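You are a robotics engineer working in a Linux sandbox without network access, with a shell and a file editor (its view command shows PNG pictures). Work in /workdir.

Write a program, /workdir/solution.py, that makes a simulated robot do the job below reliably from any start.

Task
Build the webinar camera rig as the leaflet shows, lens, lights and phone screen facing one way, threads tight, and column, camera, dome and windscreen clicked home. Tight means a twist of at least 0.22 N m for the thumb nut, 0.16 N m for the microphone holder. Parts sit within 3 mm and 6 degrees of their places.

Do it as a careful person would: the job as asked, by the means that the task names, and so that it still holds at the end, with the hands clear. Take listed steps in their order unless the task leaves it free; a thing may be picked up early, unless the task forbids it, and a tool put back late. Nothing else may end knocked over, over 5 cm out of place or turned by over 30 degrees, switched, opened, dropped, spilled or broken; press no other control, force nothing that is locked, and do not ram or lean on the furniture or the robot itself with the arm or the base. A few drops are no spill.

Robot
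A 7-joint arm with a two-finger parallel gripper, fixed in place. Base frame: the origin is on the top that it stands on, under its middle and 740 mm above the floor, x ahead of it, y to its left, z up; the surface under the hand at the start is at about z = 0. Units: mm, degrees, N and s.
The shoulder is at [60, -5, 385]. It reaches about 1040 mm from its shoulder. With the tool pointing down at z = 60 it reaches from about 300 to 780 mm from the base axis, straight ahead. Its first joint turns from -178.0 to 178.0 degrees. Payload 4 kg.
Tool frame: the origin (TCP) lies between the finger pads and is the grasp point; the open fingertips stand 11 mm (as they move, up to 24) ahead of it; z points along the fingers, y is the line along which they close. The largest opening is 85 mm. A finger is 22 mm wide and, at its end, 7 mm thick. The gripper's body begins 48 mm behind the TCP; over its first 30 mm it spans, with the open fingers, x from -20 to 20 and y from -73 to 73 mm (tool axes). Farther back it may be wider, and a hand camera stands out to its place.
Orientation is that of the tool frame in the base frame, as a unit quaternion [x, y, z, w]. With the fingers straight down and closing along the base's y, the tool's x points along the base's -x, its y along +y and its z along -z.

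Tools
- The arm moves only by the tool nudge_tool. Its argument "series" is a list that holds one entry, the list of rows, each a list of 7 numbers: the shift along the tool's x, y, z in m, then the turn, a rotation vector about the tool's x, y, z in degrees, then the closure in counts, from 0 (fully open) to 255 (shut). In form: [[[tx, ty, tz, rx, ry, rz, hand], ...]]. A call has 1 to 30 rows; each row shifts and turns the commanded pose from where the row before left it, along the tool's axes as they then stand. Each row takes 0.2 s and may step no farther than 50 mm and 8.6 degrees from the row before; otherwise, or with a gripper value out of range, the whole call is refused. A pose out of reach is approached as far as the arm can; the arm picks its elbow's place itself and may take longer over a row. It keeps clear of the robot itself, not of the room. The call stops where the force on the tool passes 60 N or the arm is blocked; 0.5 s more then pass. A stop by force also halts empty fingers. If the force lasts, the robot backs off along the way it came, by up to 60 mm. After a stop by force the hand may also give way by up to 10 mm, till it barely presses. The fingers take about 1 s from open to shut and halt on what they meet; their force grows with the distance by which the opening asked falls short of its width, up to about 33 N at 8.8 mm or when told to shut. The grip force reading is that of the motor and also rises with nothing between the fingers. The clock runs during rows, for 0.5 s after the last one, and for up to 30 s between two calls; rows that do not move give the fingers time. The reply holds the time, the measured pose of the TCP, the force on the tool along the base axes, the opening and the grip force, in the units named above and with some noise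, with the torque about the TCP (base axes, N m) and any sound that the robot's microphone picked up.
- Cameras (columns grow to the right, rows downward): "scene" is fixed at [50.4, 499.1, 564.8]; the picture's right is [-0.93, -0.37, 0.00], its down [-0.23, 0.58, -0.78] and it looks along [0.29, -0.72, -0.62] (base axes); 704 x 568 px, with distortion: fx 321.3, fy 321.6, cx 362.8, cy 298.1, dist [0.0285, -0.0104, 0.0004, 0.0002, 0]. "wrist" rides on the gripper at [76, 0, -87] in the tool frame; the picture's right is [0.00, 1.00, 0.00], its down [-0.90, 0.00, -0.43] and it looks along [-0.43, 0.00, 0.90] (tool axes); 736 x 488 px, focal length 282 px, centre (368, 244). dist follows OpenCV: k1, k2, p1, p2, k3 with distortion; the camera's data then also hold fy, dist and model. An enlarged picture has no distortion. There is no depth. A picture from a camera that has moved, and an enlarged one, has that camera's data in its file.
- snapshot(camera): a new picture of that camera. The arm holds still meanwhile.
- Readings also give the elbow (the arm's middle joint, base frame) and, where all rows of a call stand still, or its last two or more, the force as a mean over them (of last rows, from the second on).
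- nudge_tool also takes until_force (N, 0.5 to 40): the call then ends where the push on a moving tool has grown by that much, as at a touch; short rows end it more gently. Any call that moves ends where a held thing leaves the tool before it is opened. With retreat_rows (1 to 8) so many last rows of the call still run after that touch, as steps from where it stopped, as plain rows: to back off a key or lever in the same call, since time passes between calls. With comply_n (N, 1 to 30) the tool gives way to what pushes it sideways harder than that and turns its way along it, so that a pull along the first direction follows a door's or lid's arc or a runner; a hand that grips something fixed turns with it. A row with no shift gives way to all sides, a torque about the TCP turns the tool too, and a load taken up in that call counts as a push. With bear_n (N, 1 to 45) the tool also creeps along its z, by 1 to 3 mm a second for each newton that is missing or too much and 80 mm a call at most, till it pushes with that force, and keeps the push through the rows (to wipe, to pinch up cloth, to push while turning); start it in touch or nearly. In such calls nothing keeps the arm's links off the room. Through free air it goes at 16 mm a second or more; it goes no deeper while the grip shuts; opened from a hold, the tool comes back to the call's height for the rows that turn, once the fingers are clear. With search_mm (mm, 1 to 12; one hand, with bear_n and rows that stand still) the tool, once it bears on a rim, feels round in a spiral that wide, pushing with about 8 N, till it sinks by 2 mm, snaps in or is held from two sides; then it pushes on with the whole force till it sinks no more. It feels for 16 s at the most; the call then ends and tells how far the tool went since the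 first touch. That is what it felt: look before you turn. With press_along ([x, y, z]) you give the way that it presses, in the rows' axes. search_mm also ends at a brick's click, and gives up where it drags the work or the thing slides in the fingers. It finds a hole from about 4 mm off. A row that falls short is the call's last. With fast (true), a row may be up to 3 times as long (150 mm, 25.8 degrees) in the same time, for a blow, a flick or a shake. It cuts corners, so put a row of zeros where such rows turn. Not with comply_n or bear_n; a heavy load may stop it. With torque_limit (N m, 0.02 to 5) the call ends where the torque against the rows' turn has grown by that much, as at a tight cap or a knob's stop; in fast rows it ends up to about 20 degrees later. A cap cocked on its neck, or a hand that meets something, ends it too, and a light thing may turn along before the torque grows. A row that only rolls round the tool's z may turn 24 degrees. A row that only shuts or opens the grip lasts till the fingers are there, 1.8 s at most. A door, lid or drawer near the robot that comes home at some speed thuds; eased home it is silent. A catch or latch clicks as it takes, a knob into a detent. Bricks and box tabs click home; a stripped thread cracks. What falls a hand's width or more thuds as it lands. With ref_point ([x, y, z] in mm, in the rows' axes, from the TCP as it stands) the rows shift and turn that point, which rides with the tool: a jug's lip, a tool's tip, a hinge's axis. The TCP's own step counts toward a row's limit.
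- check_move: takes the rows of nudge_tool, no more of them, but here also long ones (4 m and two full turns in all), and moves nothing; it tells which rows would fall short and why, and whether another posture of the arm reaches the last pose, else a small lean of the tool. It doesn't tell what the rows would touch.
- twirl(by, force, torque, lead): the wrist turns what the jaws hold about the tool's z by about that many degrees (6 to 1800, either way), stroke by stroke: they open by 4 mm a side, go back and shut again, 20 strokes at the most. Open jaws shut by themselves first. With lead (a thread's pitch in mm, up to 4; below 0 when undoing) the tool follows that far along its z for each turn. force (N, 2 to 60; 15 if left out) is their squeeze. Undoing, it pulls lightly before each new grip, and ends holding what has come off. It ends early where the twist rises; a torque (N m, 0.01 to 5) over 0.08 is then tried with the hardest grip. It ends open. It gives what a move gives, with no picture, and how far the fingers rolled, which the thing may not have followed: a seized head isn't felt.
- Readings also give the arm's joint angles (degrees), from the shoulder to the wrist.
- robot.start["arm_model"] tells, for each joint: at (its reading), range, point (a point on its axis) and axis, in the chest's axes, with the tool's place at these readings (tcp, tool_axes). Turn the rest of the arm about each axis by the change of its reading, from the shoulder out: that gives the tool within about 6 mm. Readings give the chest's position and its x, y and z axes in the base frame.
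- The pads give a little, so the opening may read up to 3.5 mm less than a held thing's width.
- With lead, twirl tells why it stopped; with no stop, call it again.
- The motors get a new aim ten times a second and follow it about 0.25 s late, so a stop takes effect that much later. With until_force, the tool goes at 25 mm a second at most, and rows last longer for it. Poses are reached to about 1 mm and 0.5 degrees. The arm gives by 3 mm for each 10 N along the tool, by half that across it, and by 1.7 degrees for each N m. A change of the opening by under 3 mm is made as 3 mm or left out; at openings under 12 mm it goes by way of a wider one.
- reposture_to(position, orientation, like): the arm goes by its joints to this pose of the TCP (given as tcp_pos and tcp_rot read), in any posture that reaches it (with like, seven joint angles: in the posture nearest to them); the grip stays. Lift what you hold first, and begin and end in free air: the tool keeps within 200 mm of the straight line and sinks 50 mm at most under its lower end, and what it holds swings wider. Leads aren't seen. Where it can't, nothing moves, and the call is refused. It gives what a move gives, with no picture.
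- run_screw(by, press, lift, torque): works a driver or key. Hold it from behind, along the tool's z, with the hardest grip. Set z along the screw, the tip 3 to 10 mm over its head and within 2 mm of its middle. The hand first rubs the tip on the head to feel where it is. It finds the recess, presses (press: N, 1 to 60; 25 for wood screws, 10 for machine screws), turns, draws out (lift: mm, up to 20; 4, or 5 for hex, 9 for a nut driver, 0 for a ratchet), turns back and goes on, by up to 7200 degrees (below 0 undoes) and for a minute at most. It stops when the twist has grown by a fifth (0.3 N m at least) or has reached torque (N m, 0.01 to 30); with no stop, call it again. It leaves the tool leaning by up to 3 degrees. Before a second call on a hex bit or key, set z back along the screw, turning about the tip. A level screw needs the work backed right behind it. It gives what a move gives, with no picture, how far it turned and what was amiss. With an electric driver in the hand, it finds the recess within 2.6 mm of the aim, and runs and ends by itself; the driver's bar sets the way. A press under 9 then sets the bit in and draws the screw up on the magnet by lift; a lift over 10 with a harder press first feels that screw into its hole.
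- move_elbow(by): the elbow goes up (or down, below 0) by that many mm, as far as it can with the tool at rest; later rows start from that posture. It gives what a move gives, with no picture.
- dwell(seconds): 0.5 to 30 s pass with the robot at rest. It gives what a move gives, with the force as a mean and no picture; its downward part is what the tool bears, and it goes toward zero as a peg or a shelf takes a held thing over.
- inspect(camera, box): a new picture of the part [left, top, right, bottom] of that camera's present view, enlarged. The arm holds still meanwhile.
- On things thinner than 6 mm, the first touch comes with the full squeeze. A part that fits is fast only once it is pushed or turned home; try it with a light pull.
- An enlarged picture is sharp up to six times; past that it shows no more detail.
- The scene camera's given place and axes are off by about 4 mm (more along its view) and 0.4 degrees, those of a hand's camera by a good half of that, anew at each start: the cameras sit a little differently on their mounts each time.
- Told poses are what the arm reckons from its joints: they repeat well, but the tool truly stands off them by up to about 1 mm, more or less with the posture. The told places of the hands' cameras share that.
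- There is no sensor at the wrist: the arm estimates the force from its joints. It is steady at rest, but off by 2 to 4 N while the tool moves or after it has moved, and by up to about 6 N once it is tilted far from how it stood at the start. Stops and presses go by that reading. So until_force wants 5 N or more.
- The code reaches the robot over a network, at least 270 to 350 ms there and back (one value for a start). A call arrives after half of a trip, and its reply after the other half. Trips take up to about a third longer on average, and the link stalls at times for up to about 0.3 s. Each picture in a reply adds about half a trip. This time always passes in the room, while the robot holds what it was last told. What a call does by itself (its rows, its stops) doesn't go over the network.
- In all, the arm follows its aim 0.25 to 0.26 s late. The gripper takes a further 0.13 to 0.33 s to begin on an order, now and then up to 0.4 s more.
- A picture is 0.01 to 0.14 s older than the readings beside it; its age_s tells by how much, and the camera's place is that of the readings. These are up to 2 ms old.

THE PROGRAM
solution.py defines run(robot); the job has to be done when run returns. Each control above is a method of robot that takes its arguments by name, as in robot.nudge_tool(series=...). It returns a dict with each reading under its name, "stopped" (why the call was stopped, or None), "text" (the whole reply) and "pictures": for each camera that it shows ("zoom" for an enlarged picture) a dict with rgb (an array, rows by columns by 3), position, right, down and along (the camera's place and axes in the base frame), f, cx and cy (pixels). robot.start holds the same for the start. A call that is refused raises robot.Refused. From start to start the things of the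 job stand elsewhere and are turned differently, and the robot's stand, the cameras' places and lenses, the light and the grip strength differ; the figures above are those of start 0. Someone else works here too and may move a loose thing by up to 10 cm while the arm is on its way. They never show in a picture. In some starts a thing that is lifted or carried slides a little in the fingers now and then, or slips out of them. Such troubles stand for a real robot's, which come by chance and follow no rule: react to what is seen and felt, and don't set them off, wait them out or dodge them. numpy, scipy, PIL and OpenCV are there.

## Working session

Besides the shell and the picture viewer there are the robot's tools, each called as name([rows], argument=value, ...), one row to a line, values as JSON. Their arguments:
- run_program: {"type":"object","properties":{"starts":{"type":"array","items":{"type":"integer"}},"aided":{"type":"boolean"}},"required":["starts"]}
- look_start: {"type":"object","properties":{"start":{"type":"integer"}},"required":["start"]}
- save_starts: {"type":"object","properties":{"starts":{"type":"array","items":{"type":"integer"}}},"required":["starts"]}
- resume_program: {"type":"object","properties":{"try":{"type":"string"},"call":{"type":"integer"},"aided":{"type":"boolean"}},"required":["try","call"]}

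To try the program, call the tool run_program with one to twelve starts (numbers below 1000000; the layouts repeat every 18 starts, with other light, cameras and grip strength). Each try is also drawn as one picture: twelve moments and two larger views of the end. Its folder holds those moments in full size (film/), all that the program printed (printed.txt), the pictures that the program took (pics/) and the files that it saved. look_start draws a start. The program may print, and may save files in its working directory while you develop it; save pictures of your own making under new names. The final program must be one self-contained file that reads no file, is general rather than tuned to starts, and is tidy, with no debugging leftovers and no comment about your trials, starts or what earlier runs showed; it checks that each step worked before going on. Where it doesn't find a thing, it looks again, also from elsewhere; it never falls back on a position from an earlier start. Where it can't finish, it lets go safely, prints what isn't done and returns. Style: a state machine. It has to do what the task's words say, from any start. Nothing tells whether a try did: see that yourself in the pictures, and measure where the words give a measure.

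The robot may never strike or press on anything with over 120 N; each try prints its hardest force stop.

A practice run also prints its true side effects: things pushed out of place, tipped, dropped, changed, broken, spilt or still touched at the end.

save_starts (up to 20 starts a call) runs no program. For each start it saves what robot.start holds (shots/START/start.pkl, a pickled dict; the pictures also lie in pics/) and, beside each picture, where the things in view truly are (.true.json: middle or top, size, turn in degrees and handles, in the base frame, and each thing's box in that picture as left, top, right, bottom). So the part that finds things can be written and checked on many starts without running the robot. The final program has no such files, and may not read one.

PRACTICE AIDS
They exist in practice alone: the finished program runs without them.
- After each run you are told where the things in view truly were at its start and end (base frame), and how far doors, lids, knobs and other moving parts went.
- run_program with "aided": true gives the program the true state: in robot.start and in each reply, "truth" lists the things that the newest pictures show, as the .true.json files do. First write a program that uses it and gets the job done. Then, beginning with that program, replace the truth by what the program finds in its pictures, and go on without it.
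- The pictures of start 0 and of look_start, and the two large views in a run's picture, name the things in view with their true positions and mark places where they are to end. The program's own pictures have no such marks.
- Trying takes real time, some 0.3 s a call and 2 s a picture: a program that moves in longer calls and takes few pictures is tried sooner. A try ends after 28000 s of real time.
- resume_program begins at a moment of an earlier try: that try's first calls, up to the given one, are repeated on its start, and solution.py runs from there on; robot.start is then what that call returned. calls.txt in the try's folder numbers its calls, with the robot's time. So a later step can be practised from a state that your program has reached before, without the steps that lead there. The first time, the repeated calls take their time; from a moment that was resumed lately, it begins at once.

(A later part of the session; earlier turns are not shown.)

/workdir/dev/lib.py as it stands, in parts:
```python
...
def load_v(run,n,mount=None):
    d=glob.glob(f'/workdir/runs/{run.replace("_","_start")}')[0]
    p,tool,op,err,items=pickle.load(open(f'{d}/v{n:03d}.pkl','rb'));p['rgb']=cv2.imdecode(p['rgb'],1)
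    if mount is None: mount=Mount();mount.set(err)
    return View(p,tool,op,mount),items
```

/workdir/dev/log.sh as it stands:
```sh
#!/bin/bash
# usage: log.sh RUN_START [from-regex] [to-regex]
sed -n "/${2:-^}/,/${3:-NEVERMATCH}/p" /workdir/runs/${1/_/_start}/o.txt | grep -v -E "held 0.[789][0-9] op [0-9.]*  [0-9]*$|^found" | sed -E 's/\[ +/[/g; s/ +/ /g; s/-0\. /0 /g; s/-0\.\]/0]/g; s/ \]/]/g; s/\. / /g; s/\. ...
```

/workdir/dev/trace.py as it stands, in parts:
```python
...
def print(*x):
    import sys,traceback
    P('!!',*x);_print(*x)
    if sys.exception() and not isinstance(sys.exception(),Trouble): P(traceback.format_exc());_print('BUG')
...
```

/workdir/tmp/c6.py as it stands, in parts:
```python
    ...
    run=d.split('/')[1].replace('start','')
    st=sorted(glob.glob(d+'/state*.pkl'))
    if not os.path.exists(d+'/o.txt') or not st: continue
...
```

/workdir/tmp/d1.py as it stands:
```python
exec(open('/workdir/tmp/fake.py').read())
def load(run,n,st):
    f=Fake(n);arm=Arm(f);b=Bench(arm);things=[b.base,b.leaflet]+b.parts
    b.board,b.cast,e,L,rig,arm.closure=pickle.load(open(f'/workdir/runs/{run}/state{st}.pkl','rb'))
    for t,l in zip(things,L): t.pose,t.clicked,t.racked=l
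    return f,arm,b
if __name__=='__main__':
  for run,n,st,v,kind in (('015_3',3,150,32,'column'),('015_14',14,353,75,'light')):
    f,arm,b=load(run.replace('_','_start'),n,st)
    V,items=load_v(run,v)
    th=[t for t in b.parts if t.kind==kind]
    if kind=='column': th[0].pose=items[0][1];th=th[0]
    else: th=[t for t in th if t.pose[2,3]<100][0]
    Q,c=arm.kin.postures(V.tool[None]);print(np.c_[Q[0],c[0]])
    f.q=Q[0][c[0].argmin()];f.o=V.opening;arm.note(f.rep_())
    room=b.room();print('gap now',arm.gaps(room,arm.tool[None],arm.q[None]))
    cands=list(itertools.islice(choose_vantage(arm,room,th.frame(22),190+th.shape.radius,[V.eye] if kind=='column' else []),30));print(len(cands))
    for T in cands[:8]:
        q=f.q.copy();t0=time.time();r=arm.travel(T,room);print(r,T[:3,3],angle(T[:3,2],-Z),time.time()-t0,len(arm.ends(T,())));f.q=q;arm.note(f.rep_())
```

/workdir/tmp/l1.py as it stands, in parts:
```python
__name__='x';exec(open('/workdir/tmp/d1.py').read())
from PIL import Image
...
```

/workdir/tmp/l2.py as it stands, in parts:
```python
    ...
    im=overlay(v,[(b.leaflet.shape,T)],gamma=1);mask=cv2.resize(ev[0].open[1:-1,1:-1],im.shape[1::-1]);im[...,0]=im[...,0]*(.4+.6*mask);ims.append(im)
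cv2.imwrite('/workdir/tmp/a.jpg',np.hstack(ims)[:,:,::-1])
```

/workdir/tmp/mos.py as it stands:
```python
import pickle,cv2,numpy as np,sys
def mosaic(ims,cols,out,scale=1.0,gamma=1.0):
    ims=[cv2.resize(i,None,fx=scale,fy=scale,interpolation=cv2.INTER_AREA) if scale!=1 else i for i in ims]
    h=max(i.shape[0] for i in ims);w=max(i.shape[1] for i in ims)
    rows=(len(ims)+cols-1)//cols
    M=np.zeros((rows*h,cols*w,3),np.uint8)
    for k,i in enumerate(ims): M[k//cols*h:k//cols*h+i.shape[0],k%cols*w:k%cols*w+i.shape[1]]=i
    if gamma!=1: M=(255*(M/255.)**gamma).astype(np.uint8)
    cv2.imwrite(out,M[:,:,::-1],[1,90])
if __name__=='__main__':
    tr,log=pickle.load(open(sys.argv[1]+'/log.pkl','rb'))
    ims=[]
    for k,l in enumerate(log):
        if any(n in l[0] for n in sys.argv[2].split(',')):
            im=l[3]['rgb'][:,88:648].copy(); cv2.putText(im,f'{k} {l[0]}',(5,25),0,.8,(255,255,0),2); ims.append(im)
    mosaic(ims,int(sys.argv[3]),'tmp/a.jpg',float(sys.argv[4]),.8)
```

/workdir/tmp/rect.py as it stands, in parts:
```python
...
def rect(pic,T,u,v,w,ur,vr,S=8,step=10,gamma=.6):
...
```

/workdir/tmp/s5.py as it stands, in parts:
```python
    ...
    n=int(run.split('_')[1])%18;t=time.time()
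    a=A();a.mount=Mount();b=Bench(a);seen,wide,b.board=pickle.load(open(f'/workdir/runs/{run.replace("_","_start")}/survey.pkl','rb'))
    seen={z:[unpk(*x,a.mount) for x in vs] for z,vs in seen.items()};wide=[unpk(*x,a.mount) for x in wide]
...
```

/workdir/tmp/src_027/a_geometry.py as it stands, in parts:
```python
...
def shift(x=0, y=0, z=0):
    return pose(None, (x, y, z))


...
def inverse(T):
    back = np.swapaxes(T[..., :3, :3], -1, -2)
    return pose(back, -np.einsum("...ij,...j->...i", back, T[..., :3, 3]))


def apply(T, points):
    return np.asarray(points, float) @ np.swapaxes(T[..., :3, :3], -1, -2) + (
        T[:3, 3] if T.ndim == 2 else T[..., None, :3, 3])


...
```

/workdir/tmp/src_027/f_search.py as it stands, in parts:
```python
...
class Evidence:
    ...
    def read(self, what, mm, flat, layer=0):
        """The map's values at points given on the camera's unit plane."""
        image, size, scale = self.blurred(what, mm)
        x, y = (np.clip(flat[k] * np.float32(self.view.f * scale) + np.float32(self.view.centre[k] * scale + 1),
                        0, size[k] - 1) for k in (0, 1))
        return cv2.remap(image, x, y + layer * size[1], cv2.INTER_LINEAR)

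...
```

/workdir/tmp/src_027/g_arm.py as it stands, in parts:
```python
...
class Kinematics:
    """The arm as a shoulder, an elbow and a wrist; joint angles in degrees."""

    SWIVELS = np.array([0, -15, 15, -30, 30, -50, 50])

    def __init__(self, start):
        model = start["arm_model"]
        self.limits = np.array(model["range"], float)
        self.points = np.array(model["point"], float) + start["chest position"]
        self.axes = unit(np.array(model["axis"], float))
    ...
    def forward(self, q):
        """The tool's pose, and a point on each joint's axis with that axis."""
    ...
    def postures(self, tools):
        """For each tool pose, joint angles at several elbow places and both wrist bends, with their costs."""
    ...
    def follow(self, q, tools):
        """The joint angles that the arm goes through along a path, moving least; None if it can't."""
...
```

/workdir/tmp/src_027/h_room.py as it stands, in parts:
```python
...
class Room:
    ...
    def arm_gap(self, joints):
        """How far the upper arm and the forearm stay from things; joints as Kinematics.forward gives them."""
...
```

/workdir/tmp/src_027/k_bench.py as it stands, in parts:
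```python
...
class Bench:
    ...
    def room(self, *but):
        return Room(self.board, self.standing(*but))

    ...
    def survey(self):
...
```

```bash
cd /workdir && cat dev/lib.py; cat tmp/rect.py | head -30; cat > tmp/y1.py <<'E'
__name__='x';exec(open('/workdir/tmp/d1.py').read())
for run,n,st,vs in (('027_66',12,299,(63,66,69)),('027_69',15,547,(124,127,130))):
    f,arm,b=load(run.replace('_','_start'),n,st)
    S=json.load(open(f'/workdir/runs/{run.replace("_","_start")}/pics/000_wrist.json'))
    print(run,'board',b.board[:3,3],'shoulder',arm.kin.shoulder,arm.kin.upper,arm.kin.fore,arm.kin.hand)
    for v in vs:
        V,items=load_v(run,v)
        Q,c=arm.kin.postures(V.tool[None]);print(v,V.tool[:3,3],V.tool[:3,2])
        for q,cc in zip(Q[0],c[0]):
            if np.isfinite(cc):
                J=arm.kin.forward(q)[1]
                print('  ',q.round(),round(cc,1),'elbow',J[3].round(),apply(inverse(b.board),J[3]).round(),'wrist',J[5].round(),apply(inverse(b.board),J[5]).round(),round(b.room().arm_gap(J)))
E
OMP_NUM_THREADS=1 timeout 200 python3 tmp/y1.py
```

```text
import glob,sys,pickle,json,time
sys.path.insert(0,'/workdir/tmp')
from mos import mosaic
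for _f in sorted(glob.glob('/workdir/src/[a-y]_*.py')): exec(compile(open(_f).read(),_f,'exec'))
np.set_printoptions(precision=2,suppress=True,linewidth=170)
def overlay(view,items,crop=None,gamma=.7,size=None):
    im=(255*(view.rgb/255.)**gamma).astype(np.uint8).copy(); k=1;o=np.zeros(2)
    if crop is not None:
        sh,T=items[0]; uv=view.project(apply(T,sh.edge))[0]; c=(uv.max(0)+uv.min(0))/2; r=max(10,min(400,(uv.max(0)-uv.min(0)).max()/2*crop))
        k=size/(2*r);o=c-r; im=cv2.warpAffine(im,np.array([[k,0,-o[0]*k],[0,k,-o[1]*k]]),(size,size),flags=cv2.INTER_CUBIC)
    for sh,T in items:
        idx=edges_in_view(sh,T,view,most=3000)
        for u in (view.project(apply(T,sh.edge[idx]))[0]-o)*k: cv2.circle(im,(int(u[0]*16),int(u[1]*16)),14,(0,255,0),-1,cv2.LINE_AA,4)
    return im
def dims_fit(items,mount,iters=(3,2,1.5,1.2,1,.8,.7,.6,.6),cal=True,free=True):
    """items: list of [name,T,views,prior]; fits poses, mount and the faces of the shapes"""
    def params(sh):
        out=[]
        for k,p in enumerate(sh.pieces):
            out+= [(k,a,s) for a in range(3) for s in (0,1)] if isinstance(p,Box) else [(k,a,i) for i in range(len(p.radii)) for a in 'rz']
        return out
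    def basis(sh,pts):
        P=params(sh);D=np.zeros((len(pts),len(P),3))
        for j,(k,a,s) in enumerate(P):
            p=sh.pieces[k]
            if isinstance(p,Box):
                on=np.all((pts>p.low-1e-6)&(pts<p.high+1e-6),1)&(((np.abs(pts-p.low)<1e-6)|(np.abs(pts-p.high)<1e-6)).sum(1)>=2)
                D[on&(np.abs(pts[:,a]-(p.low,p.high)[s][a])<1e-6),j,a]=1
            else:
                q=apply(inverse(p.place),pts);r=np.hypot(q[:,0],q[:,1]);on=np.abs(r-np.interp(q[:,2],p.heights,p.radii))<1e-4
                on&=(q[:,2]>p.heights[0]-1e-6)&(q[:,2]<p.heights[-1]+1e-6)
                w=np.interp(q[:,2],p.heights,np.eye(len(p.radii))[s])*on
                d=unit(q*[1,1,0]) if a=='r' else np.tile(Z,(len(q),1))
                D[:,j]=w[:,None]*(d@p.place[:3,:3].T)
        return D
    import copy
    names=sorted({i[0] for i in items});sh={n:copy.copy(SHAPES[n]) for n in names};D={n:basis(SHAPES[n],SHAPES[n].edge) for n in names}
    off={};N=6+6*len(items)
    for n in names: off[n]=N;N+=D[n].shape[1]
    x=np.zeros(N);T0=[i[1].copy() for i in items]
    for it,reach in enumerate(np.repeat(iters,2)):
        A=np.zeros((N,N));b=np.zeros(N);Pm=leeway(2.5,.3)*(1 if cal else 1e6);A[:6,:6]=Pm;b[:6]=-Pm@mount.error*cal
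        for n in names:
            s=slice(off[n],off[n]+D[n].shape[1]);w=(1/1.5**2 if free and it>3 else 1e3);A[s,s]+=np.eye(D[n].shape[1])*w;b[s]-=x[s]*w
            sh[n].edge=SHAPES[n].edge+np.einsum('pjk,j->pk',D[n],x[s])
        for k,(n,T,views,prior) in enumerate(items):
            c=apply(T,sh[n].middle);s=slice(6+6*k,12+6*k)
            drift=np.r_[c-apply(T0[k],sh[n].middle),Rotation.from_matrix(T[:3,:3]@T0[k][:3,:3].T).as_rotvec()];A[s,s]+=prior;b[s]-=prior@drift
            for v in views:
                idx=edges_in_view(SHAPES[n],T,v,most=900)
                if len(idx)<6: continue
                J,g,w=edge_equations(sh[n],T,v,idx,reach,c);F=np.zeros((len(idx),N));F[:,s]=J
                pts=apply(T,sh[n].edge[idx]);R=v.camera[:3,:3];F[:,:3]=-J[:,:3]@R;F[:,3:6]=-np.cross(pts-v.eye,J[:,:3])@R
                F[:,off[n]:off[n]+D[n].shape[1]]=np.einsum('pjk,pk->pj',D[n][idx],J[:,:3]@T[:3,:3])
                A+=F.T*w@F;b+=F.T@(w*g)
        d=np.linalg.solve(A,b);x+=d;mount.set(mount.error+d[:6])
        for k,i in enumerate(items): i[1]=nudged(i[1],apply(i[1],sh[i[0]].middle),d[6+6*k:12+6*k])
    dg=np.diag(A)
    if free:
      for n in names:
        P=params(SHAPES[n]);line=n+': '
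        for k,p in enumerate(SHAPES[n].pieces):
            t=[]
            for j,(kk,a,s) in enumerate(P):
                if kk!=k: continue
                v=(p.low,p.high)[s][a] if isinstance(p,Box) else (p.radii if a=='r' else p.heights)[s]
                t.append(f'{v+x[off[n]+j]:.1f}' if dg[off[n]+j]>8 else f'({v:g})')
            line+=('B[' if isinstance(p,Box) else 'L[')+' '.join(t)+'] '
        print(line)
    print('mount',mount.error[:3],np.degrees(mount.error[3:]))
    return sh
def load_ov(n):
    st,L=pickle.load(open(f'/workdir/data/ov{n}.pkl','rb'));M=Mount();V=[View(p,T,85,M) for p,T in L]
    tr=json.load(open(f'/workdir/shots/{n}/pics/000_scene.true.json'))['things']
    cb=[t for t in tr if t['name']=='crossbar'][0]
    return st,V,M,shift(*cb['centre'][:2])@turn(Z,cb['yaw'])@shift(0,112),tr
def load_v(run,n,mount=None):
    d=glob.glob(f'/workdir/runs/{run.replace("_","_start")}')[0]
    p,tool,op,err,items=pickle.load(open(f'{d}/v{n:03d}.pkl','rb'));p['rgb']=cv2.imdecode(p['rgb'],1)
    if mount is None: mount=Mount();mount.set(err)
    return View(p,tool,op,mount),items
"""rectify pictures on a plane of a frame, with grid"""
import pickle,cv2,numpy as np,sys
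sys.path.insert(0,'/workdir/tmp');from mos import mosaic
def rect(pic,T,u,v,w,ur,vr,S=8,step=10,gamma=.6):
    # axes indices u,v ; w=(axis,value)
    a,b=np.meshgrid(np.arange(ur[0],ur[1],1/S),np.arange(vr[1],vr[0],-1/S))
    P=np.zeros(a.shape+(3,));P[...,u]=a;P[...,v]=b;P[...,3-u-v]=w
    Xw=P@T[:3,:3].T+T[:3,3]-pic['position'];d=Xw@pic['along']
    im=cv2.remap(pic['rgb'],(pic['cx']+pic['f']*(Xw@pic['right'])/d-.5).astype('f4'),(pic['cy']+pic['f']*(Xw@pic['down'])/d-.5).astype('f4'),1)
    im=(255*(im/255.)**gamma).astype(np.uint8);o=im.copy()
    for k in range(int(np.ceil(ur[0]/step))*step,int(ur[1]),step):
        x=int((k-ur[0])*S);cv2.line(o,(x,0),(x,5000),(0,255,255));cv2.putText(im,str(k),(x,12),0,.45,(255,255,0));cv2.putText(o,str(k),(x,12),0,.45,(255,255,0))
    for k in range(int(np.ceil(vr[0]/step))*step,int(vr[1]),step):
        y=int((vr[1]-k)*S);cv2.line(o,(0,y),(5000,y),(0,255,255));cv2.putText(im,str(k),(0,y),0,.45,(255,255,0));cv2.putText(o,str(k),(0,y),0,.45,(255,255,0))
    return cv2.addWeighted(im,.65,o,.35,0)
027_66 board [394.7  309.97  -0.11] shoulder [ 59.9   0.1 384.7] 420.8211743734444 314.4429383446718 309.4999846423125
63 [ 333.3 -117.5   82.2] [ 0.01 -0.08 -1.  ]
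   [ -19.   40.   -0.  137.   91.    4. -155.] 3.8 elbow [317. -93. 705.] [-404.   80.  704.] wrist [330. -91. 391.] [-401.   66.  390.] 101
   [ -2.  43.  22. 137. -90.  11.  26.] 2.7 elbow [346. -17. 693.] [-328.   50.  692.] wrist [333. -92. 387.] [-403.   62.  387.] 102
   [ -35.   43.  -22.  137.   90.   19. -154.] 2.0 elbow [ 287. -169.  696.] [-480.  109.  695.] wrist [326. -90. 394.] [-400.   69.  393.] 25
   [ 11.  49.  42. 137. -90.  26.  26.] 2.0 elbow [374.  54. 660.] [-257.   22.  659.] wrist [336. -93. 384.] [-404.   60.  384.] 101
   [ -49.   49.  -42.  137.   90.   34. -154.] 2.1 elbow [ 261. -240.  666.] [-551.  135.  665.] wrist [324. -89. 397.] [-400.   72.  396.] -46
   [ 22.  60.  62. 137. -90.  46.  26.] 2.7 elbow [404. 132. 588.] [-179.   -8.  588.] wrist [337. -95. 381.] [-406.   59.  380.] 99
   [ -60.   60.  -62.  137.   91.   54. -154.] 2.7 elbow [ 234. -319.  597.] [-630.  162.  596.] wrist [322. -90. 400.] [-400.   74.  400.] -125
   [-19.  40.   0. 137. -89.  -4.  25.] 5.2 elbow [317. -93. 705.] [-404.   80.  704.] wrist [330. -91. 391.] [-402.   66.  390.] 101
   [  -2.   43.   22.  137.   90.  -11. -154.] 4.3 elbow [346. -17. 693.] [-328.   50.  692.] wrist [333. -92. 387.] [-402.   63.  387.] 103
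   [-35.  43. -22. 137. -90. -19.  26.] 3.4 elbow [ 287. -169.  696.] [-480.  109.  695.] wrist [327. -90. 394.] [-400.   69.  393.] 25
   [  11.   49.   42.  137.   90.  -26. -154.] 3.6 elbow [374.  54. 660.] [-257.   22.  659.] wrist [335. -93. 384.] [-403.   60.  384.] 102
   [-49.  49. -42. 137. -90. -34.  26.] 3.5 elbow [ 261. -240.  666.] [-551.  135.  665.] wrist [324. -89. 397.] [-400.   71.  396.] -46
   [  22.   60.   62.  137.   90.  -46. -154.] 4.3 elbow [404. 132. 588.] [-179.   -8.  588.] wrist [337. -95. 381.] [-406.   59.  380.] 99
   [-60.  60. -62. 137. -89. -54.  26.] 4.2 elbow [ 234. -319.  597.] [-630.  162.  596.] wrist [322. -90. 400.] [-401.   74.  400.] -125
66 [ 335.  -113.2   84.1] [-0.01 -0.13 -0.99]
   [-15.  40.  -0. 137.  82.   8.  31.] 3.1 elbow [323. -74. 705.] [-385.   73.  704.] wrist [338. -71. 391.] [-382.   58.  390.] 120
   [   2.   43.   22.  137.  -82.    8. -166.] 4.4 elbow [347.   4. 693.] [-307.   49.  692.] wrist [341. -72. 388.] [-383.   54.  387.] 122
   [-31.  43. -22. 137.  87.  23.  25.] 1.7 elbow [ 299. -152.  696.] [-463.   97.  695.] wrist [334. -70. 394.] [-381.   61.  394.] 42
   [  15.   49.   42.  137.  -87.   23. -161.] 2.6 elbow [369.  77. 660.] [-234.   27.  659.] wrist [344. -73. 384.] [-383.   52.  384.] 122
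   [-44.  49. -42. 137.  89.  38.  24.] 2.0 elbow [ 278. -224.  666.] [-535.  118.  665.] wrist [332. -70. 397.] [-380.   64.  397.] -30
   [  27.   60.   62.  137.  -89.   43. -160.] 3.0 elbow [393. 157. 588.] [-154.    2.  588.] wrist [345. -75. 381.] [-385.   50.  381.] 120
   [-56.  60. -62. 137.  89.  57.  24.] 2.6 elbow [ 257. -305.  598.] [-616.  139.  596.] wrist [330. -71. 401.] [-381.   66.  400.] -111
   [ -15.   40.    0.  137.  -98.   -8. -149.] 4.6 elbow [323. -74. 705.] [-385.   73.  704.] wrist [338. -71. 391.] [-382.   58.  390.] 120
   [  2.  43.  22. 137.  98.  -8.  14.] 4.7 elbow [347.   4. 693.] [-307.   49.  692.] wrist [341. -72. 388.] [-382.   55.  387.] 123
   [ -31.   43.  -22.  137.  -93.  -23. -155.] 3.4 elbow [ 299. -152.  696.] [-463.   97.  695.] wrist [335. -70. 394.] [-381.   61.  394.] 42
   [ 15.  49.  42. 137.  93. -23.  19.] 3.5 elbow [369.  77. 660.] [-234.   27.  659.] wrist [343. -73. 384.] [-383.   52.  384.] 122
   [ -44.   49.  -42.  137.  -91.  -38. -156.] 3.6 elbow [ 278. -224.  666.] [-535.  118.  665.] wrist [332. -70. 397.] [-380.   63.  397.] -30
   [ 27.  60.  62. 137.  91. -43.  20.] 4.1 elbow [393. 157. 588.] [-154.    2.  588.] wrist [345. -75. 381.] [-385.   51.  381.] 120
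   [ -56.   60.  -62.  137.  -91.  -57. -156.] 4.3 elbow [ 257. -305.  598.] [-616.  139.  596.] wrist [330. -71. 401.] [-381.   66.  400.] -111
69 [ 336.9 -127.2   82.1] [-0.02  0.08 -1.  ]
   [-28.  41.  -0. 131. -18.  12. -36.] 1.6 elbow [ 301. -136.  702.] [-447.   95.  701.] wrist [ 344. -152.  391.] [-462.   52.  390.] 43
   [-12.  43.  22. 131. -59.  22.   5.] 1.0 elbow [342. -66. 689.] [-377.   54.  689.] wrist [ 347. -153.  387.] [-464.   49.  387.] 41
   [-45.  43. -22. 131.  45.  16. -99.] 1.3 elbow [ 260. -205.  693.] [-516.  136.  692.] wrist [ 341. -150.  394.] [-460.   55.  393.] -11
   [  1.  49.  41. 131. -72.  35.  17.] 1.2 elbow [381.  -1. 657.] [-312.   15.  656.] wrist [ 349. -155.  384.] [-465.   47.  383.] 40
   [ -58.   49.  -41.  131.   67.   29. -120.] 1.2 elbow [ 223. -270.  663.] [-581.  173.  662.] wrist [ 338. -149.  397.] [-460.   57.  396.] -76
   [ 12.  61.  61. 131. -80.  55.  24.] 1.8 elbow [423.  70. 585.] [-241.  -27.  585.] wrist [ 350. -157.  381.] [-468.   46.  380.] 37
   [ -69.   61.  -61.  131.   78.   48. -130.] 1.8 elbow [ 183. -343.  595.] [-654.  213.  594.] wrist [ 336. -149.  400.] [-460.   60.  400.] -149
   [-28.  41.   0. 131. 162. -12. 144.] 3.9 elbow [ 301. -136.  702.] [-447.   95.  701.] wrist [ 343. -152.  390.] [-462.   52.  390.] 43
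   [ -45.   43.  -22.  131. -135.  -16.   81.] 2.8 elbow [ 260. -205.  693.] [-516.  136.  692.] wrist [ 341. -150.  394.] [-461.   55.  393.] -11
   [   1.   49.   41.  131.  108.  -35. -163.] 3.4 elbow [381.  -1. 657.] [-312.   15.  656.] wrist [ 348. -155.  384.] [-465.   47.  383.] 40
   [ -58.   49.  -41.  131. -113.  -29.   60.] 2.7 elbow [ 223. -270.  663.] [-581.  173.  662.] wrist [ 338. -149.  397.] [-460.   57.  396.] -76
   [  12.   61.   61.  131.  100.  -55. -156.] 3.5 elbow [423.  70. 585.] [-241.  -27.  585.] wrist [ 349. -157.  381.] [-467.   46.  380.] 38
   [ -69.   61.  -61.  131. -102.  -48.   50.] 3.3 elbow [ 183. -343.  595.] [-654.  213.  594.] wrist [ 336. -150.  400.] [-460.   60.  400.] -149
027_69 board [390.09 395.99   0.33] shoulder [ 60.    0.1 385. ] 420.81900396280446 314.3300312671744 309.49998128937295
124 [331.2 499.4  64.7] [-0.84  0.2  -0.5 ]
   [ 39.  90.  -0.  31. -44. 101. 129.] 0.0 elbow [388. 263. 383.] [  2. 132. 383.] wrist [591. 439. 220.] [-201.  -44.  219.] 25
   [ 43.  91.  15.  31. -58. 104. 132.] 0.1 elbow [372. 282. 379.] [ 18. 113. 378.] wrist [592. 439. 216.] [-202.  -43.  216.] 27
   [ 36.  91. -15.  31. -31.  98. 125.] 0.1 elbow [403. 243. 382.] [-14. 152. 382.] wrist [592. 439. 223.] [-202.  -43.  222.] 20
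   [ 46.  92.  29.  31. -72. 109. 134.] 0.8 elbow [356. 299. 368.] [ 34.  97. 368.] wrist [592. 438. 213.] [-202.  -42.  213.] 27
   [ 33.  92. -29.  31. -17.  96. 121.] 0.4 elbow [417. 223. 374.] [-27. 172. 374.] wrist [592. 438. 226.] [-202.  -42.  225.] 14
   [ 50.  95.  48.  31. -91. 115. 135.] 3.1 elbow [337. 314. 345.] [ 53.  81. 345.] wrist [594. 435. 210.] [-204.  -40.  210.] 25
   [ 29.  95. -48.  31.   1.  95. 115.] 1.0 elbow [430. 199. 355.] [-40. 196. 355.] wrist [594. 436. 229.] [-204.  -40.  229.] 3
   [  39.   90.    0.   31.  136. -101.  -51.] 1.5 elbow [388. 263. 383.] [  2. 132. 383.] wrist [591. 439. 219.] [-201.  -43.  219.] 24
   [  43.   91.   15.   31.  122. -104.  -48.] 1.6 elbow [372. 282. 379.] [ 18. 113. 378.] wrist [592. 438. 216.] [-202.  -43.  216.] 27
   [ 36.  91. -15.  31. 149. -98. -55.] 1.6 elbow [403. 243. 382.] [-14. 152. 382.] wrist [592. 438. 223.] [-202.  -43.  222.] 20
   [  46.   92.   29.   31.  108. -109.  -46.] 2.3 elbow [356. 299. 368.] [ 34.  97. 368.] wrist [592. 437. 213.] [-202.  -42.  213.] 27
   [ 33.  92. -29.  31. 163. -96. -59.] 2.7 elbow [417. 223. 374.] [-27. 172. 374.] wrist [593. 438. 226.] [-203.  -42.  225.] 14
   [  50.   95.   48.   31.   89. -115.  -45.] 4.6 elbow [337. 314. 345.] [ 53.  81. 345.] wrist [594. 435. 210.] [-204.  -40.  209.] 25
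127 [329.1 504.6  66.4] [-0.85  0.16 -0.5 ]
   [ 41.  93.   0.  23. -44. 106. 121.] 0.4 elbow [383. 269. 360.] [  7. 126. 360.] wrist [593. 457. 220.] [-203.  -62.  220.] 24
   [ 43.  94.  15.  23. -58. 108. 123.] 0.8 elbow [370. 283. 356.] [ 19. 113. 356.] wrist [593. 457. 217.] [-203.  -61.  216.] 25
   [ 38.  94. -15.  23. -30. 104. 118.] 0.4 elbow [394. 254. 359.] [ -5. 141. 359.] wrist [593. 457. 224.] [-203.  -62.  223.] 20
   [ 45.  95.  29.  23. -72. 111. 125.] 1.7 elbow [359. 294. 347.] [ 31. 101. 347.] wrist [593. 456. 214.] [-203.  -60.  213.] 26
   [ 36.  95. -29.  23. -17. 102. 115.] 0.6 elbow [405. 240. 353.] [-15. 156. 353.] wrist [594. 456. 227.] [-204.  -61.  226.] 15
   [ 33.  97. -49.  23.   2. 102. 111.] 1.3 elbow [415. 222. 340.] [-25. 174. 340.] wrist [596. 454. 230.] [-206.  -59.  229.] 6
   [  41.   93.    0.   23.  136. -106.  -59.] 1.9 elbow [383. 269. 360.] [  7. 126. 360.] wrist [593. 457. 220.] [-203.  -61.  219.] 24
   [  43.   94.   15.   23.  122. -108.  -57.] 2.3 elbow [370. 283. 356.] [ 19. 113. 356.] wrist [593. 456. 217.] [-203.  -61.  216.] 25
   [  38.   94.  -15.   23.  150. -104.  -62.] 1.9 elbow [394. 254. 359.] [ -5. 141. 359.] wrist [593. 457. 223.] [-203.  -61.  223.] 20
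   [  45.   95.   29.   23.  108. -111.  -55.] 3.2 elbow [359. 294. 347.] [ 31. 101. 347.] wrist [593. 455. 214.] [-203.  -60.  213.] 25
   [  36.   95.  -29.   23.  163. -102.  -65.] 3.0 elbow [405. 240. 353.] [-15. 156. 353.] wrist [594. 456. 226.] [-204.  -60.  226.] 15
130 [327.4 505.8  79.1] [-0.71  0.09 -0.7 ]
   [ 44.  80.   0.  42. -34.  91. -55.] 0.0 elbow [359. 286. 460.] [ 31. 109. 460.] wrist [546. 479. 296.] [-156.  -83.  295.] 103
   [ 49.  80.  15.  42. -48.  95. -51.] 0.1 elbow [336. 310. 454.] [ 54.  85. 454.] wrist [546. 479. 293.] [-156.  -83.  292.] 106
   [ 40.  80. -15.  42. -20.  88. -61.] 0.1 elbow [382. 262. 458.] [  8. 134. 457.] wrist [546. 478. 299.] [-156.  -83.  299.] 99
   [ 53.  82.  30.  42. -61. 100. -47.] 0.4 elbow [314. 331. 440.] [ 76.  64. 440.] wrist [548. 478. 290.] [-158.  -83.  289.] 103
   [ 36.  82. -30.  42.  -6.  86. -67.] 0.4 elbow [402. 238. 446.] [-12. 158. 446.] wrist [546. 477. 302.] [-156.  -81.  302.] 92
   [ 58.  86.  50.  42. -78. 107. -44.] 1.3 elbow [289. 352. 410.] [101.  43. 410.] wrist [550. 477. 286.] [-160.  -81.  286.] 90
   [ 31.  86. -50.  42.  12.  87. -75.] 1.0 elbow [424. 209. 420.] [-34. 186. 420.] wrist [548. 475. 306.] [-158.  -79.  305.] 79
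   [ 44.  80.   0.  42. 146. -91. 125.] 1.5 elbow [359. 286. 460.] [ 31. 109. 460.] wrist [546. 478. 296.] [-156.  -83.  295.] 103
   [ 49.  80.  15.  42. 132. -95. 129.] 1.6 elbow [336. 310. 454.] [ 54.  85. 454.] wrist [547. 478. 292.] [-157.  -83.  292.] 105
   [ 40.  80. -15.  42. 160. -88. 119.] 2.0 elbow [382. 262. 458.] [  8. 134. 457.] wrist [546. 478. 299.] [-156.  -82.  298.] 99
   [  53.   82.   30.   42.  119. -100.  133.] 1.9 elbow [314. 331. 440.] [ 76.  64. 440.] wrist [548. 478. 289.] [-158.  -83.  289.] 103
   [  58.   86.   50.   42.  102. -107.  136.] 2.8 elbow [289. 352. 410.] [101.  43. 410.] wrist [550. 476. 286.] [-160.  -81.  285.] 90
   [  31.   86.  -50.   42. -168.  -87.  105.] 4.0 elbow [424. 209. 420.] [-34. 186. 420.] wrist [548. 474. 305.] [-158.  -79.  305.] 79
```

```bash
cd /workdir && cat > tmp/y2.py <<'E'
__name__='x';exec(open('/workdir/tmp/d1.py').read())
from rect import rect
import sys
ims=[]
for run in sys.argv[1:]:
    d=f'/workdir/runs/{run.replace("_","_start")}'
    seen,wide,board=pickle.load(open(d+'/survey.pkl','rb'))
    st=sorted(glob.glob(d+'/state*.pkl'))[0];board=pickle.load(open(st,'rb'))[0]
    best=None
    for p,T in seen['left']:
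        p=dict(p,rgb=cv2.imdecode(p['rgb'],1))
        im=rect(p,board,0,1,0,(-700,-400),(-250,250),S=0.8,step=50)
        n=(im.sum(2)>150).mean()
        if best is None or n>best[0]: best=(n,im)
    im=best[1];cv2.putText(im,run,(100,390),0,.6,(255,255,255),2);ims.append(im)
mosaic(ims,min(8,len(ims)),'/workdir/tmp/a.jpg')
E
OMP_NUM_THREADS=1 timeout 200 python3 tmp/y2.py 025_54 025_55 025_56 025_57 025_58 025_59 026_60 026_61 026_62 026_63 026_64 026_73 027_65 027_66 027_67 027_68 027_69 027_70
```

```text
(no output)
```

View /workdir/tmp/a.jpg

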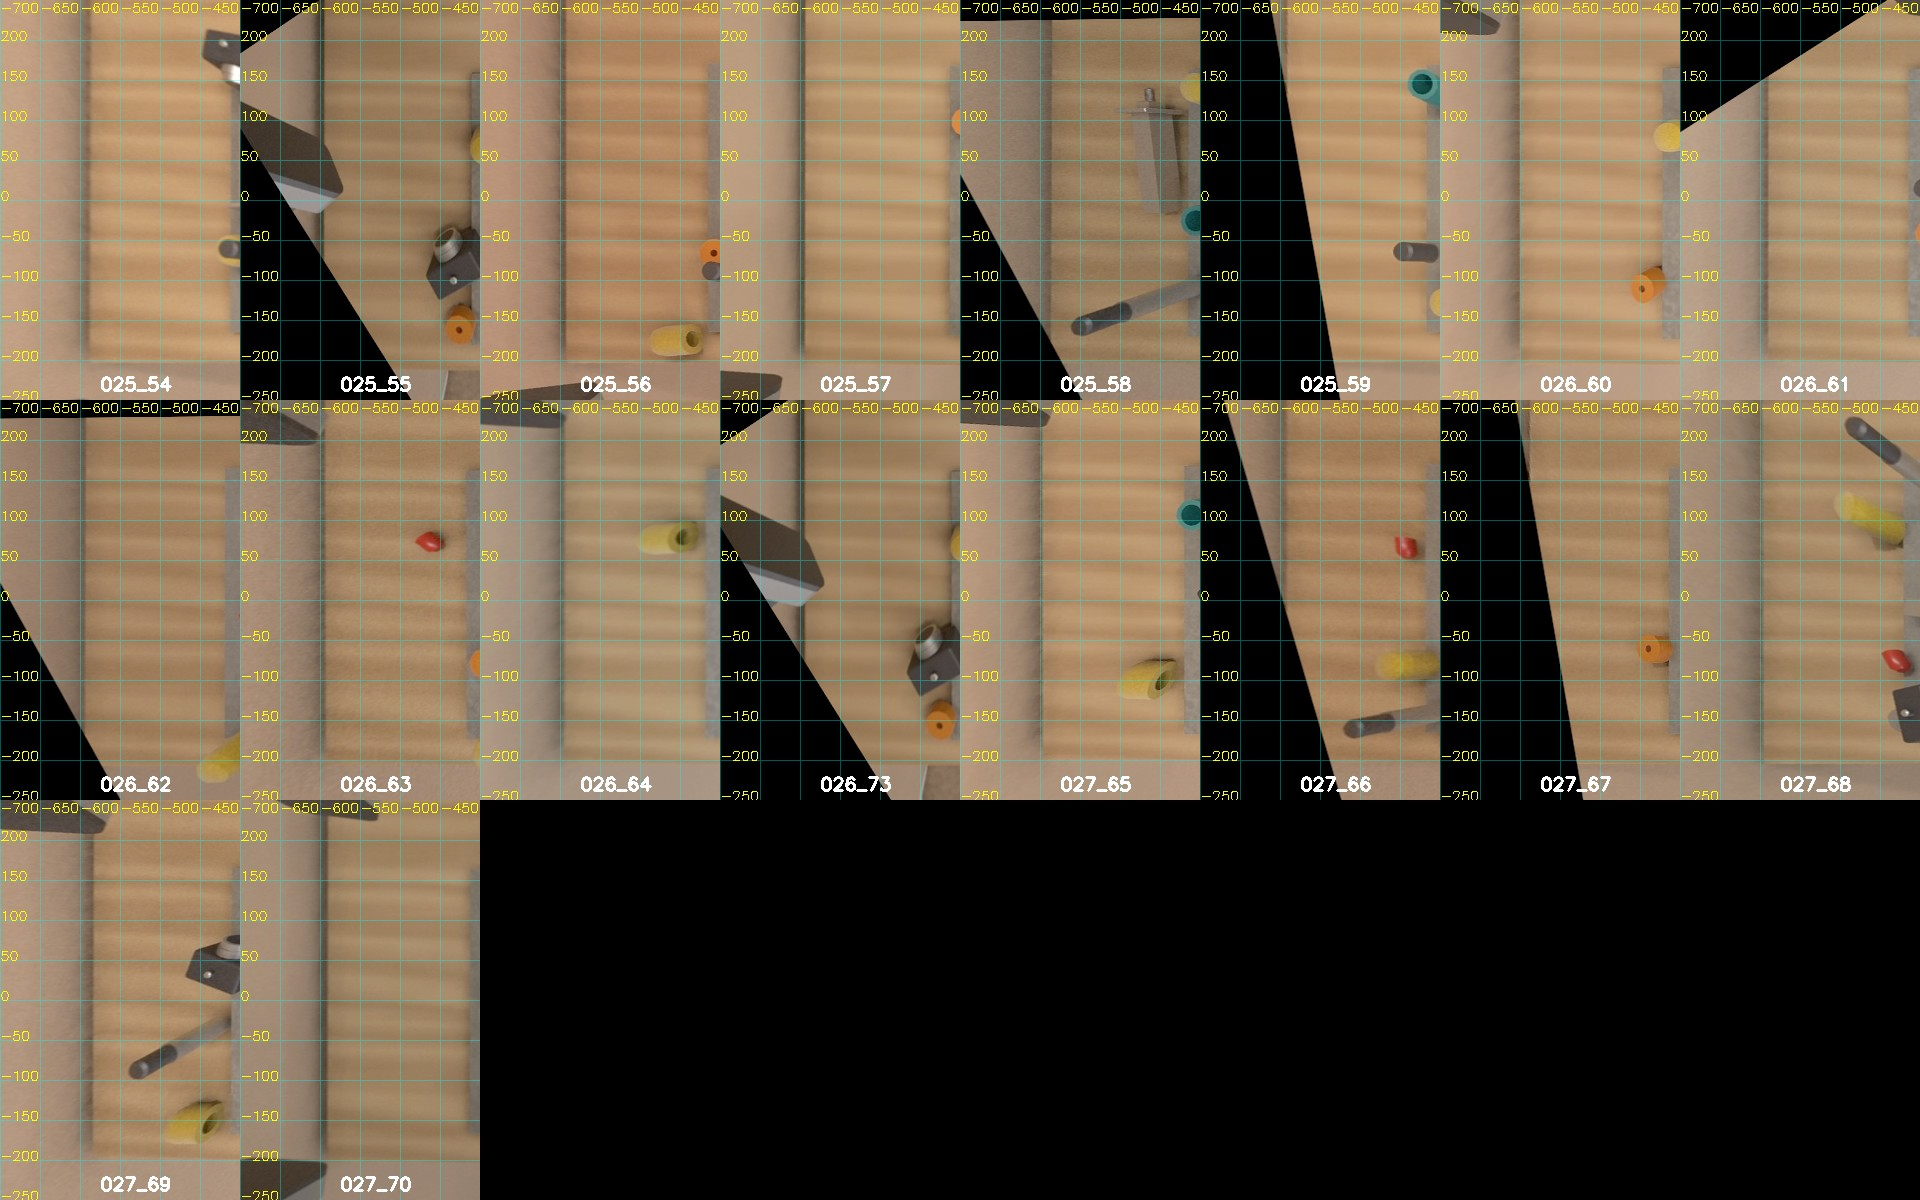

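```bash
cd /workdir && cat > tmp/y1.py <<'E'
__name__='x';exec(open('/workdir/tmp/d1.py').read())
for run,n,st,vs in (('027_69',15,547,((124,55.2),(127,41.9))),):
    f,arm,b=load(run.replace('_','_start'),n,st)
    for v,zc in vs:
        V,items=load_v(run,v)
        Q,c=arm.kin.postures(V.tool[None])
        for k in (0,1,2,4):
          q=Q[0][k];out=[]
          for d in (0,10,20,30,40,55):
            T=V.tool@shift(z=d);J=arm.kin.forward(arm.kin.follow(q,[T])[0])[1]
            out.append((round(T[2,3]),round(b.room().arm_gap(J))))
          print(v,zc,q.round(),out)
E
OMP_NUM_THREADS=1 timeout 200 python3 tmp/y1.py; grep -l "leant" runs/0[12]*/o.txt; grep -h "leant" runs/02[0-6]*/o.txt | head
```

```text
124 55.2 [ 39.  90.  -0.  31. -44. 101. 129.] [(65, 24), (60, 25), (55, 25), (50, 25), (45, 25), (37, 26)]
124 55.2 [ 43.  91.  15.  31. -58. 104. 132.] [(65, 29), (60, 30), (55, 31), (50, 32), (45, 33), (37, 35)]
124 55.2 [ 36.  91. -15.  31. -31.  98. 125.] [(65, 17), (60, 17), (55, 17), (50, 16), (45, 16), (37, 16)]
124 55.2 [ 33.  92. -29.  31. -17.  96. 121.] [(65, 9), (60, 8), (55, 7), (50, 6), (45, 5), (37, 4)]
127 41.9 [ 41.  93.   0.  23. -44. 106. 121.] [(66, 23), (61, 26), (56, 27), (51, 28), (47, 30), (39, 32)]
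127 41.9 [ 43.  94.  15.  23. -58. 108. 123.] [(66, 28), (61, 31), (56, 33), (51, 36), (47, 38), (39, 37)]
127 41.9 [ 38.  94. -15.  23. -30. 104. 118.] [(66, 17), (61, 19), (56, 19), (51, 20), (47, 20), (39, 21)]
127 41.9 [ 36.  95. -29.  23. -17. 102. 115.] [(66, 10), (61, 11), (56, 11), (51, 10), (47, 10), (39, 9)]
runs/014_start14/o.txt
runs/019_start42/o.txt
runs/024_start53/o.txt
runs/025_start58/o.txt
runs/027_start66/o.txt
runs/027_start69/o.txt
   #122 nudge_[7] t=342 h=0.2 F=[0.9, 0.7, -2.9] row 13: TOUCH the forearm leant on something, up to 5 N
   #622 nudge_[] t=1377 z=87.2 F=[-1.2, -1.5, -0.6]  the upper arm leant on something, up to 43 N | hardest press of base, trunk or arm so far: 43 N
   #625 nudge_[] t=1384 z=86.4 F=[-0.4, -1.0, -0.4]  the upper arm leant on something, up to 45 N | hardest press of base, trunk or arm so far: 45 N
   #626 nudge_[] t=1390 z=83.1 F=[1.2, -1.2, 0.4]  the upper arm leant on something, up to 28 N | hardest press of base, trunk or arm so far: 45 N
```

```bash
cd /workdir && W=220 dev/log.sh 025_58 | grep -B8 -A3 "#622"; W=220 dev/log.sh 024_53 | grep -B8 -A3 "leant"; python3 - <<'E'
import cv2,glob,numpy as np
a=[cv2.imread(glob.glob(f'/workdir/runs/027_start69/film/{k}_*.png')[0]) for k in ('02','10')]
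b=cv2.imread(glob.glob('/workdir/runs/027_start66/film/04_*.png')[0])
cv2.imwrite('/workdir/tmp/a.jpg',np.hstack([cv2.resize(x[:450,100:600],None,fx=1.3,fy=1.3) for x in a]+[cv2.resize(b[100:550,204:704],None,fx=1.3,fy=1.3)]))
E
```

```text
== phone call 591 base [0 0 0][0 0 0] t 1327.00 cpu 193 real 2678
 plan final 14.41 tilt 15>15 w 66.0 slack 7.0 at [0 -5.4 140.6] cpu 195
 confirm True 0.62 [1.5 -0.1 0][0 -0.5 0] 129
 held SLID 0.90 op 66.00 [-1.2 0.1 2][-0.2 0.1 -0.1] 131
 aligned: seat moved [0.2 0.2 0] off [0.5 0.7 28.2][0.2 -0.2 -0.2]
 inserted [0.1 0.7 -2.7][0.2 -0.2 0.3] 
 seat True 0.77 [0.1 0.2 -0.6][0 -0.2 0.7] [133 134]
== windscreen call 619 base [0 0 0][0 0 0] t 1368.80 cpu 198 real 2754
 #622 [] t=1377 z=87.2 F=[-1.2 -1.5 -0.6] the upper arm leant on something up to 43 N | hardest press of base trunk or arm so far: 43 N
 examine windscreen 0.84 [-356 134 29] tilt 0 [0.1 0.2 -0.1][0.6 -0.5 -158.7] [135 136]
 plan final 2.19 tilt 30>30 w 36.0 slack 7.0 at [-5.7 0 28.9] cpu 203
 #625 [] t=1384 z=86.4 F=[-0.4 -1.0 -0.4] the upper arm leant on something up to 45 N | hardest press of base trunk or arm so far: 45 N
== microphone call 72 base [0 0 0][0 0 0] t 239.90 cpu 57 real 596
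 examine microphone 0.72 [-303 209 10] tilt 90 [0.2 -0.7 1][1.4 11.2 0.2] [10 11]
 plan rest 3.68 tilt 16>15 w 22.0 slack 7.0 at [-18.4 0 33.5] [-226 -110.1 19] cpu 72
 confirm True 0.79 [-0.3 -0.9 0.6][0.7 1.8 0.1] 12
 examine microphone 0.69 [-247 -72 18] tilt 91 [-0.9 0.1 -0.3][88.1 -152.7 -2] [15 16 17]
 plan final 6.18 tilt 16>75 w 22.0 slack 7.0 at [-19.9 0 55.6] cpu 78
 confirm True 0.72 [0.1 0.2 -1][-1.4 -0.4 -0.1] 18
 aligned: seat moved [-0.2 0 0] off [-1 0.2 27.3][0.2 -0.1 0]
 #122 [7] t=342 h=0.2 F=[0.9 0.7 -2.9] row 13: TOUCH the forearm leant on something up to 5 N
 inserted [-0.2 -0.4 0.4][0.2 0.5 0] 
 seat True 0.82 [-0.9 -1.1 -0.8][-0.4 0.3 -0.7] [22 23]
== windscreen call 129 base [0 0 0][0 0 0] t 349.20 cpu 81 real 795Traceback (most recent call last):
  File "<stdin>", line 4, in <module>
    return _nx.concatenate(arrs, 1, dtype=dtype, casting=casting)
           ~~~~~~~~~~~~~~~^^^^^^^^^^^^^^^^^^^^^^^^^^^^^^^^^^^^^^^
ValueError: all the input array dimensions except for the concatenation axis must match exactly, but along dimension 0, the array at index 0 has size 520 and the array at index 2 has size 390
```

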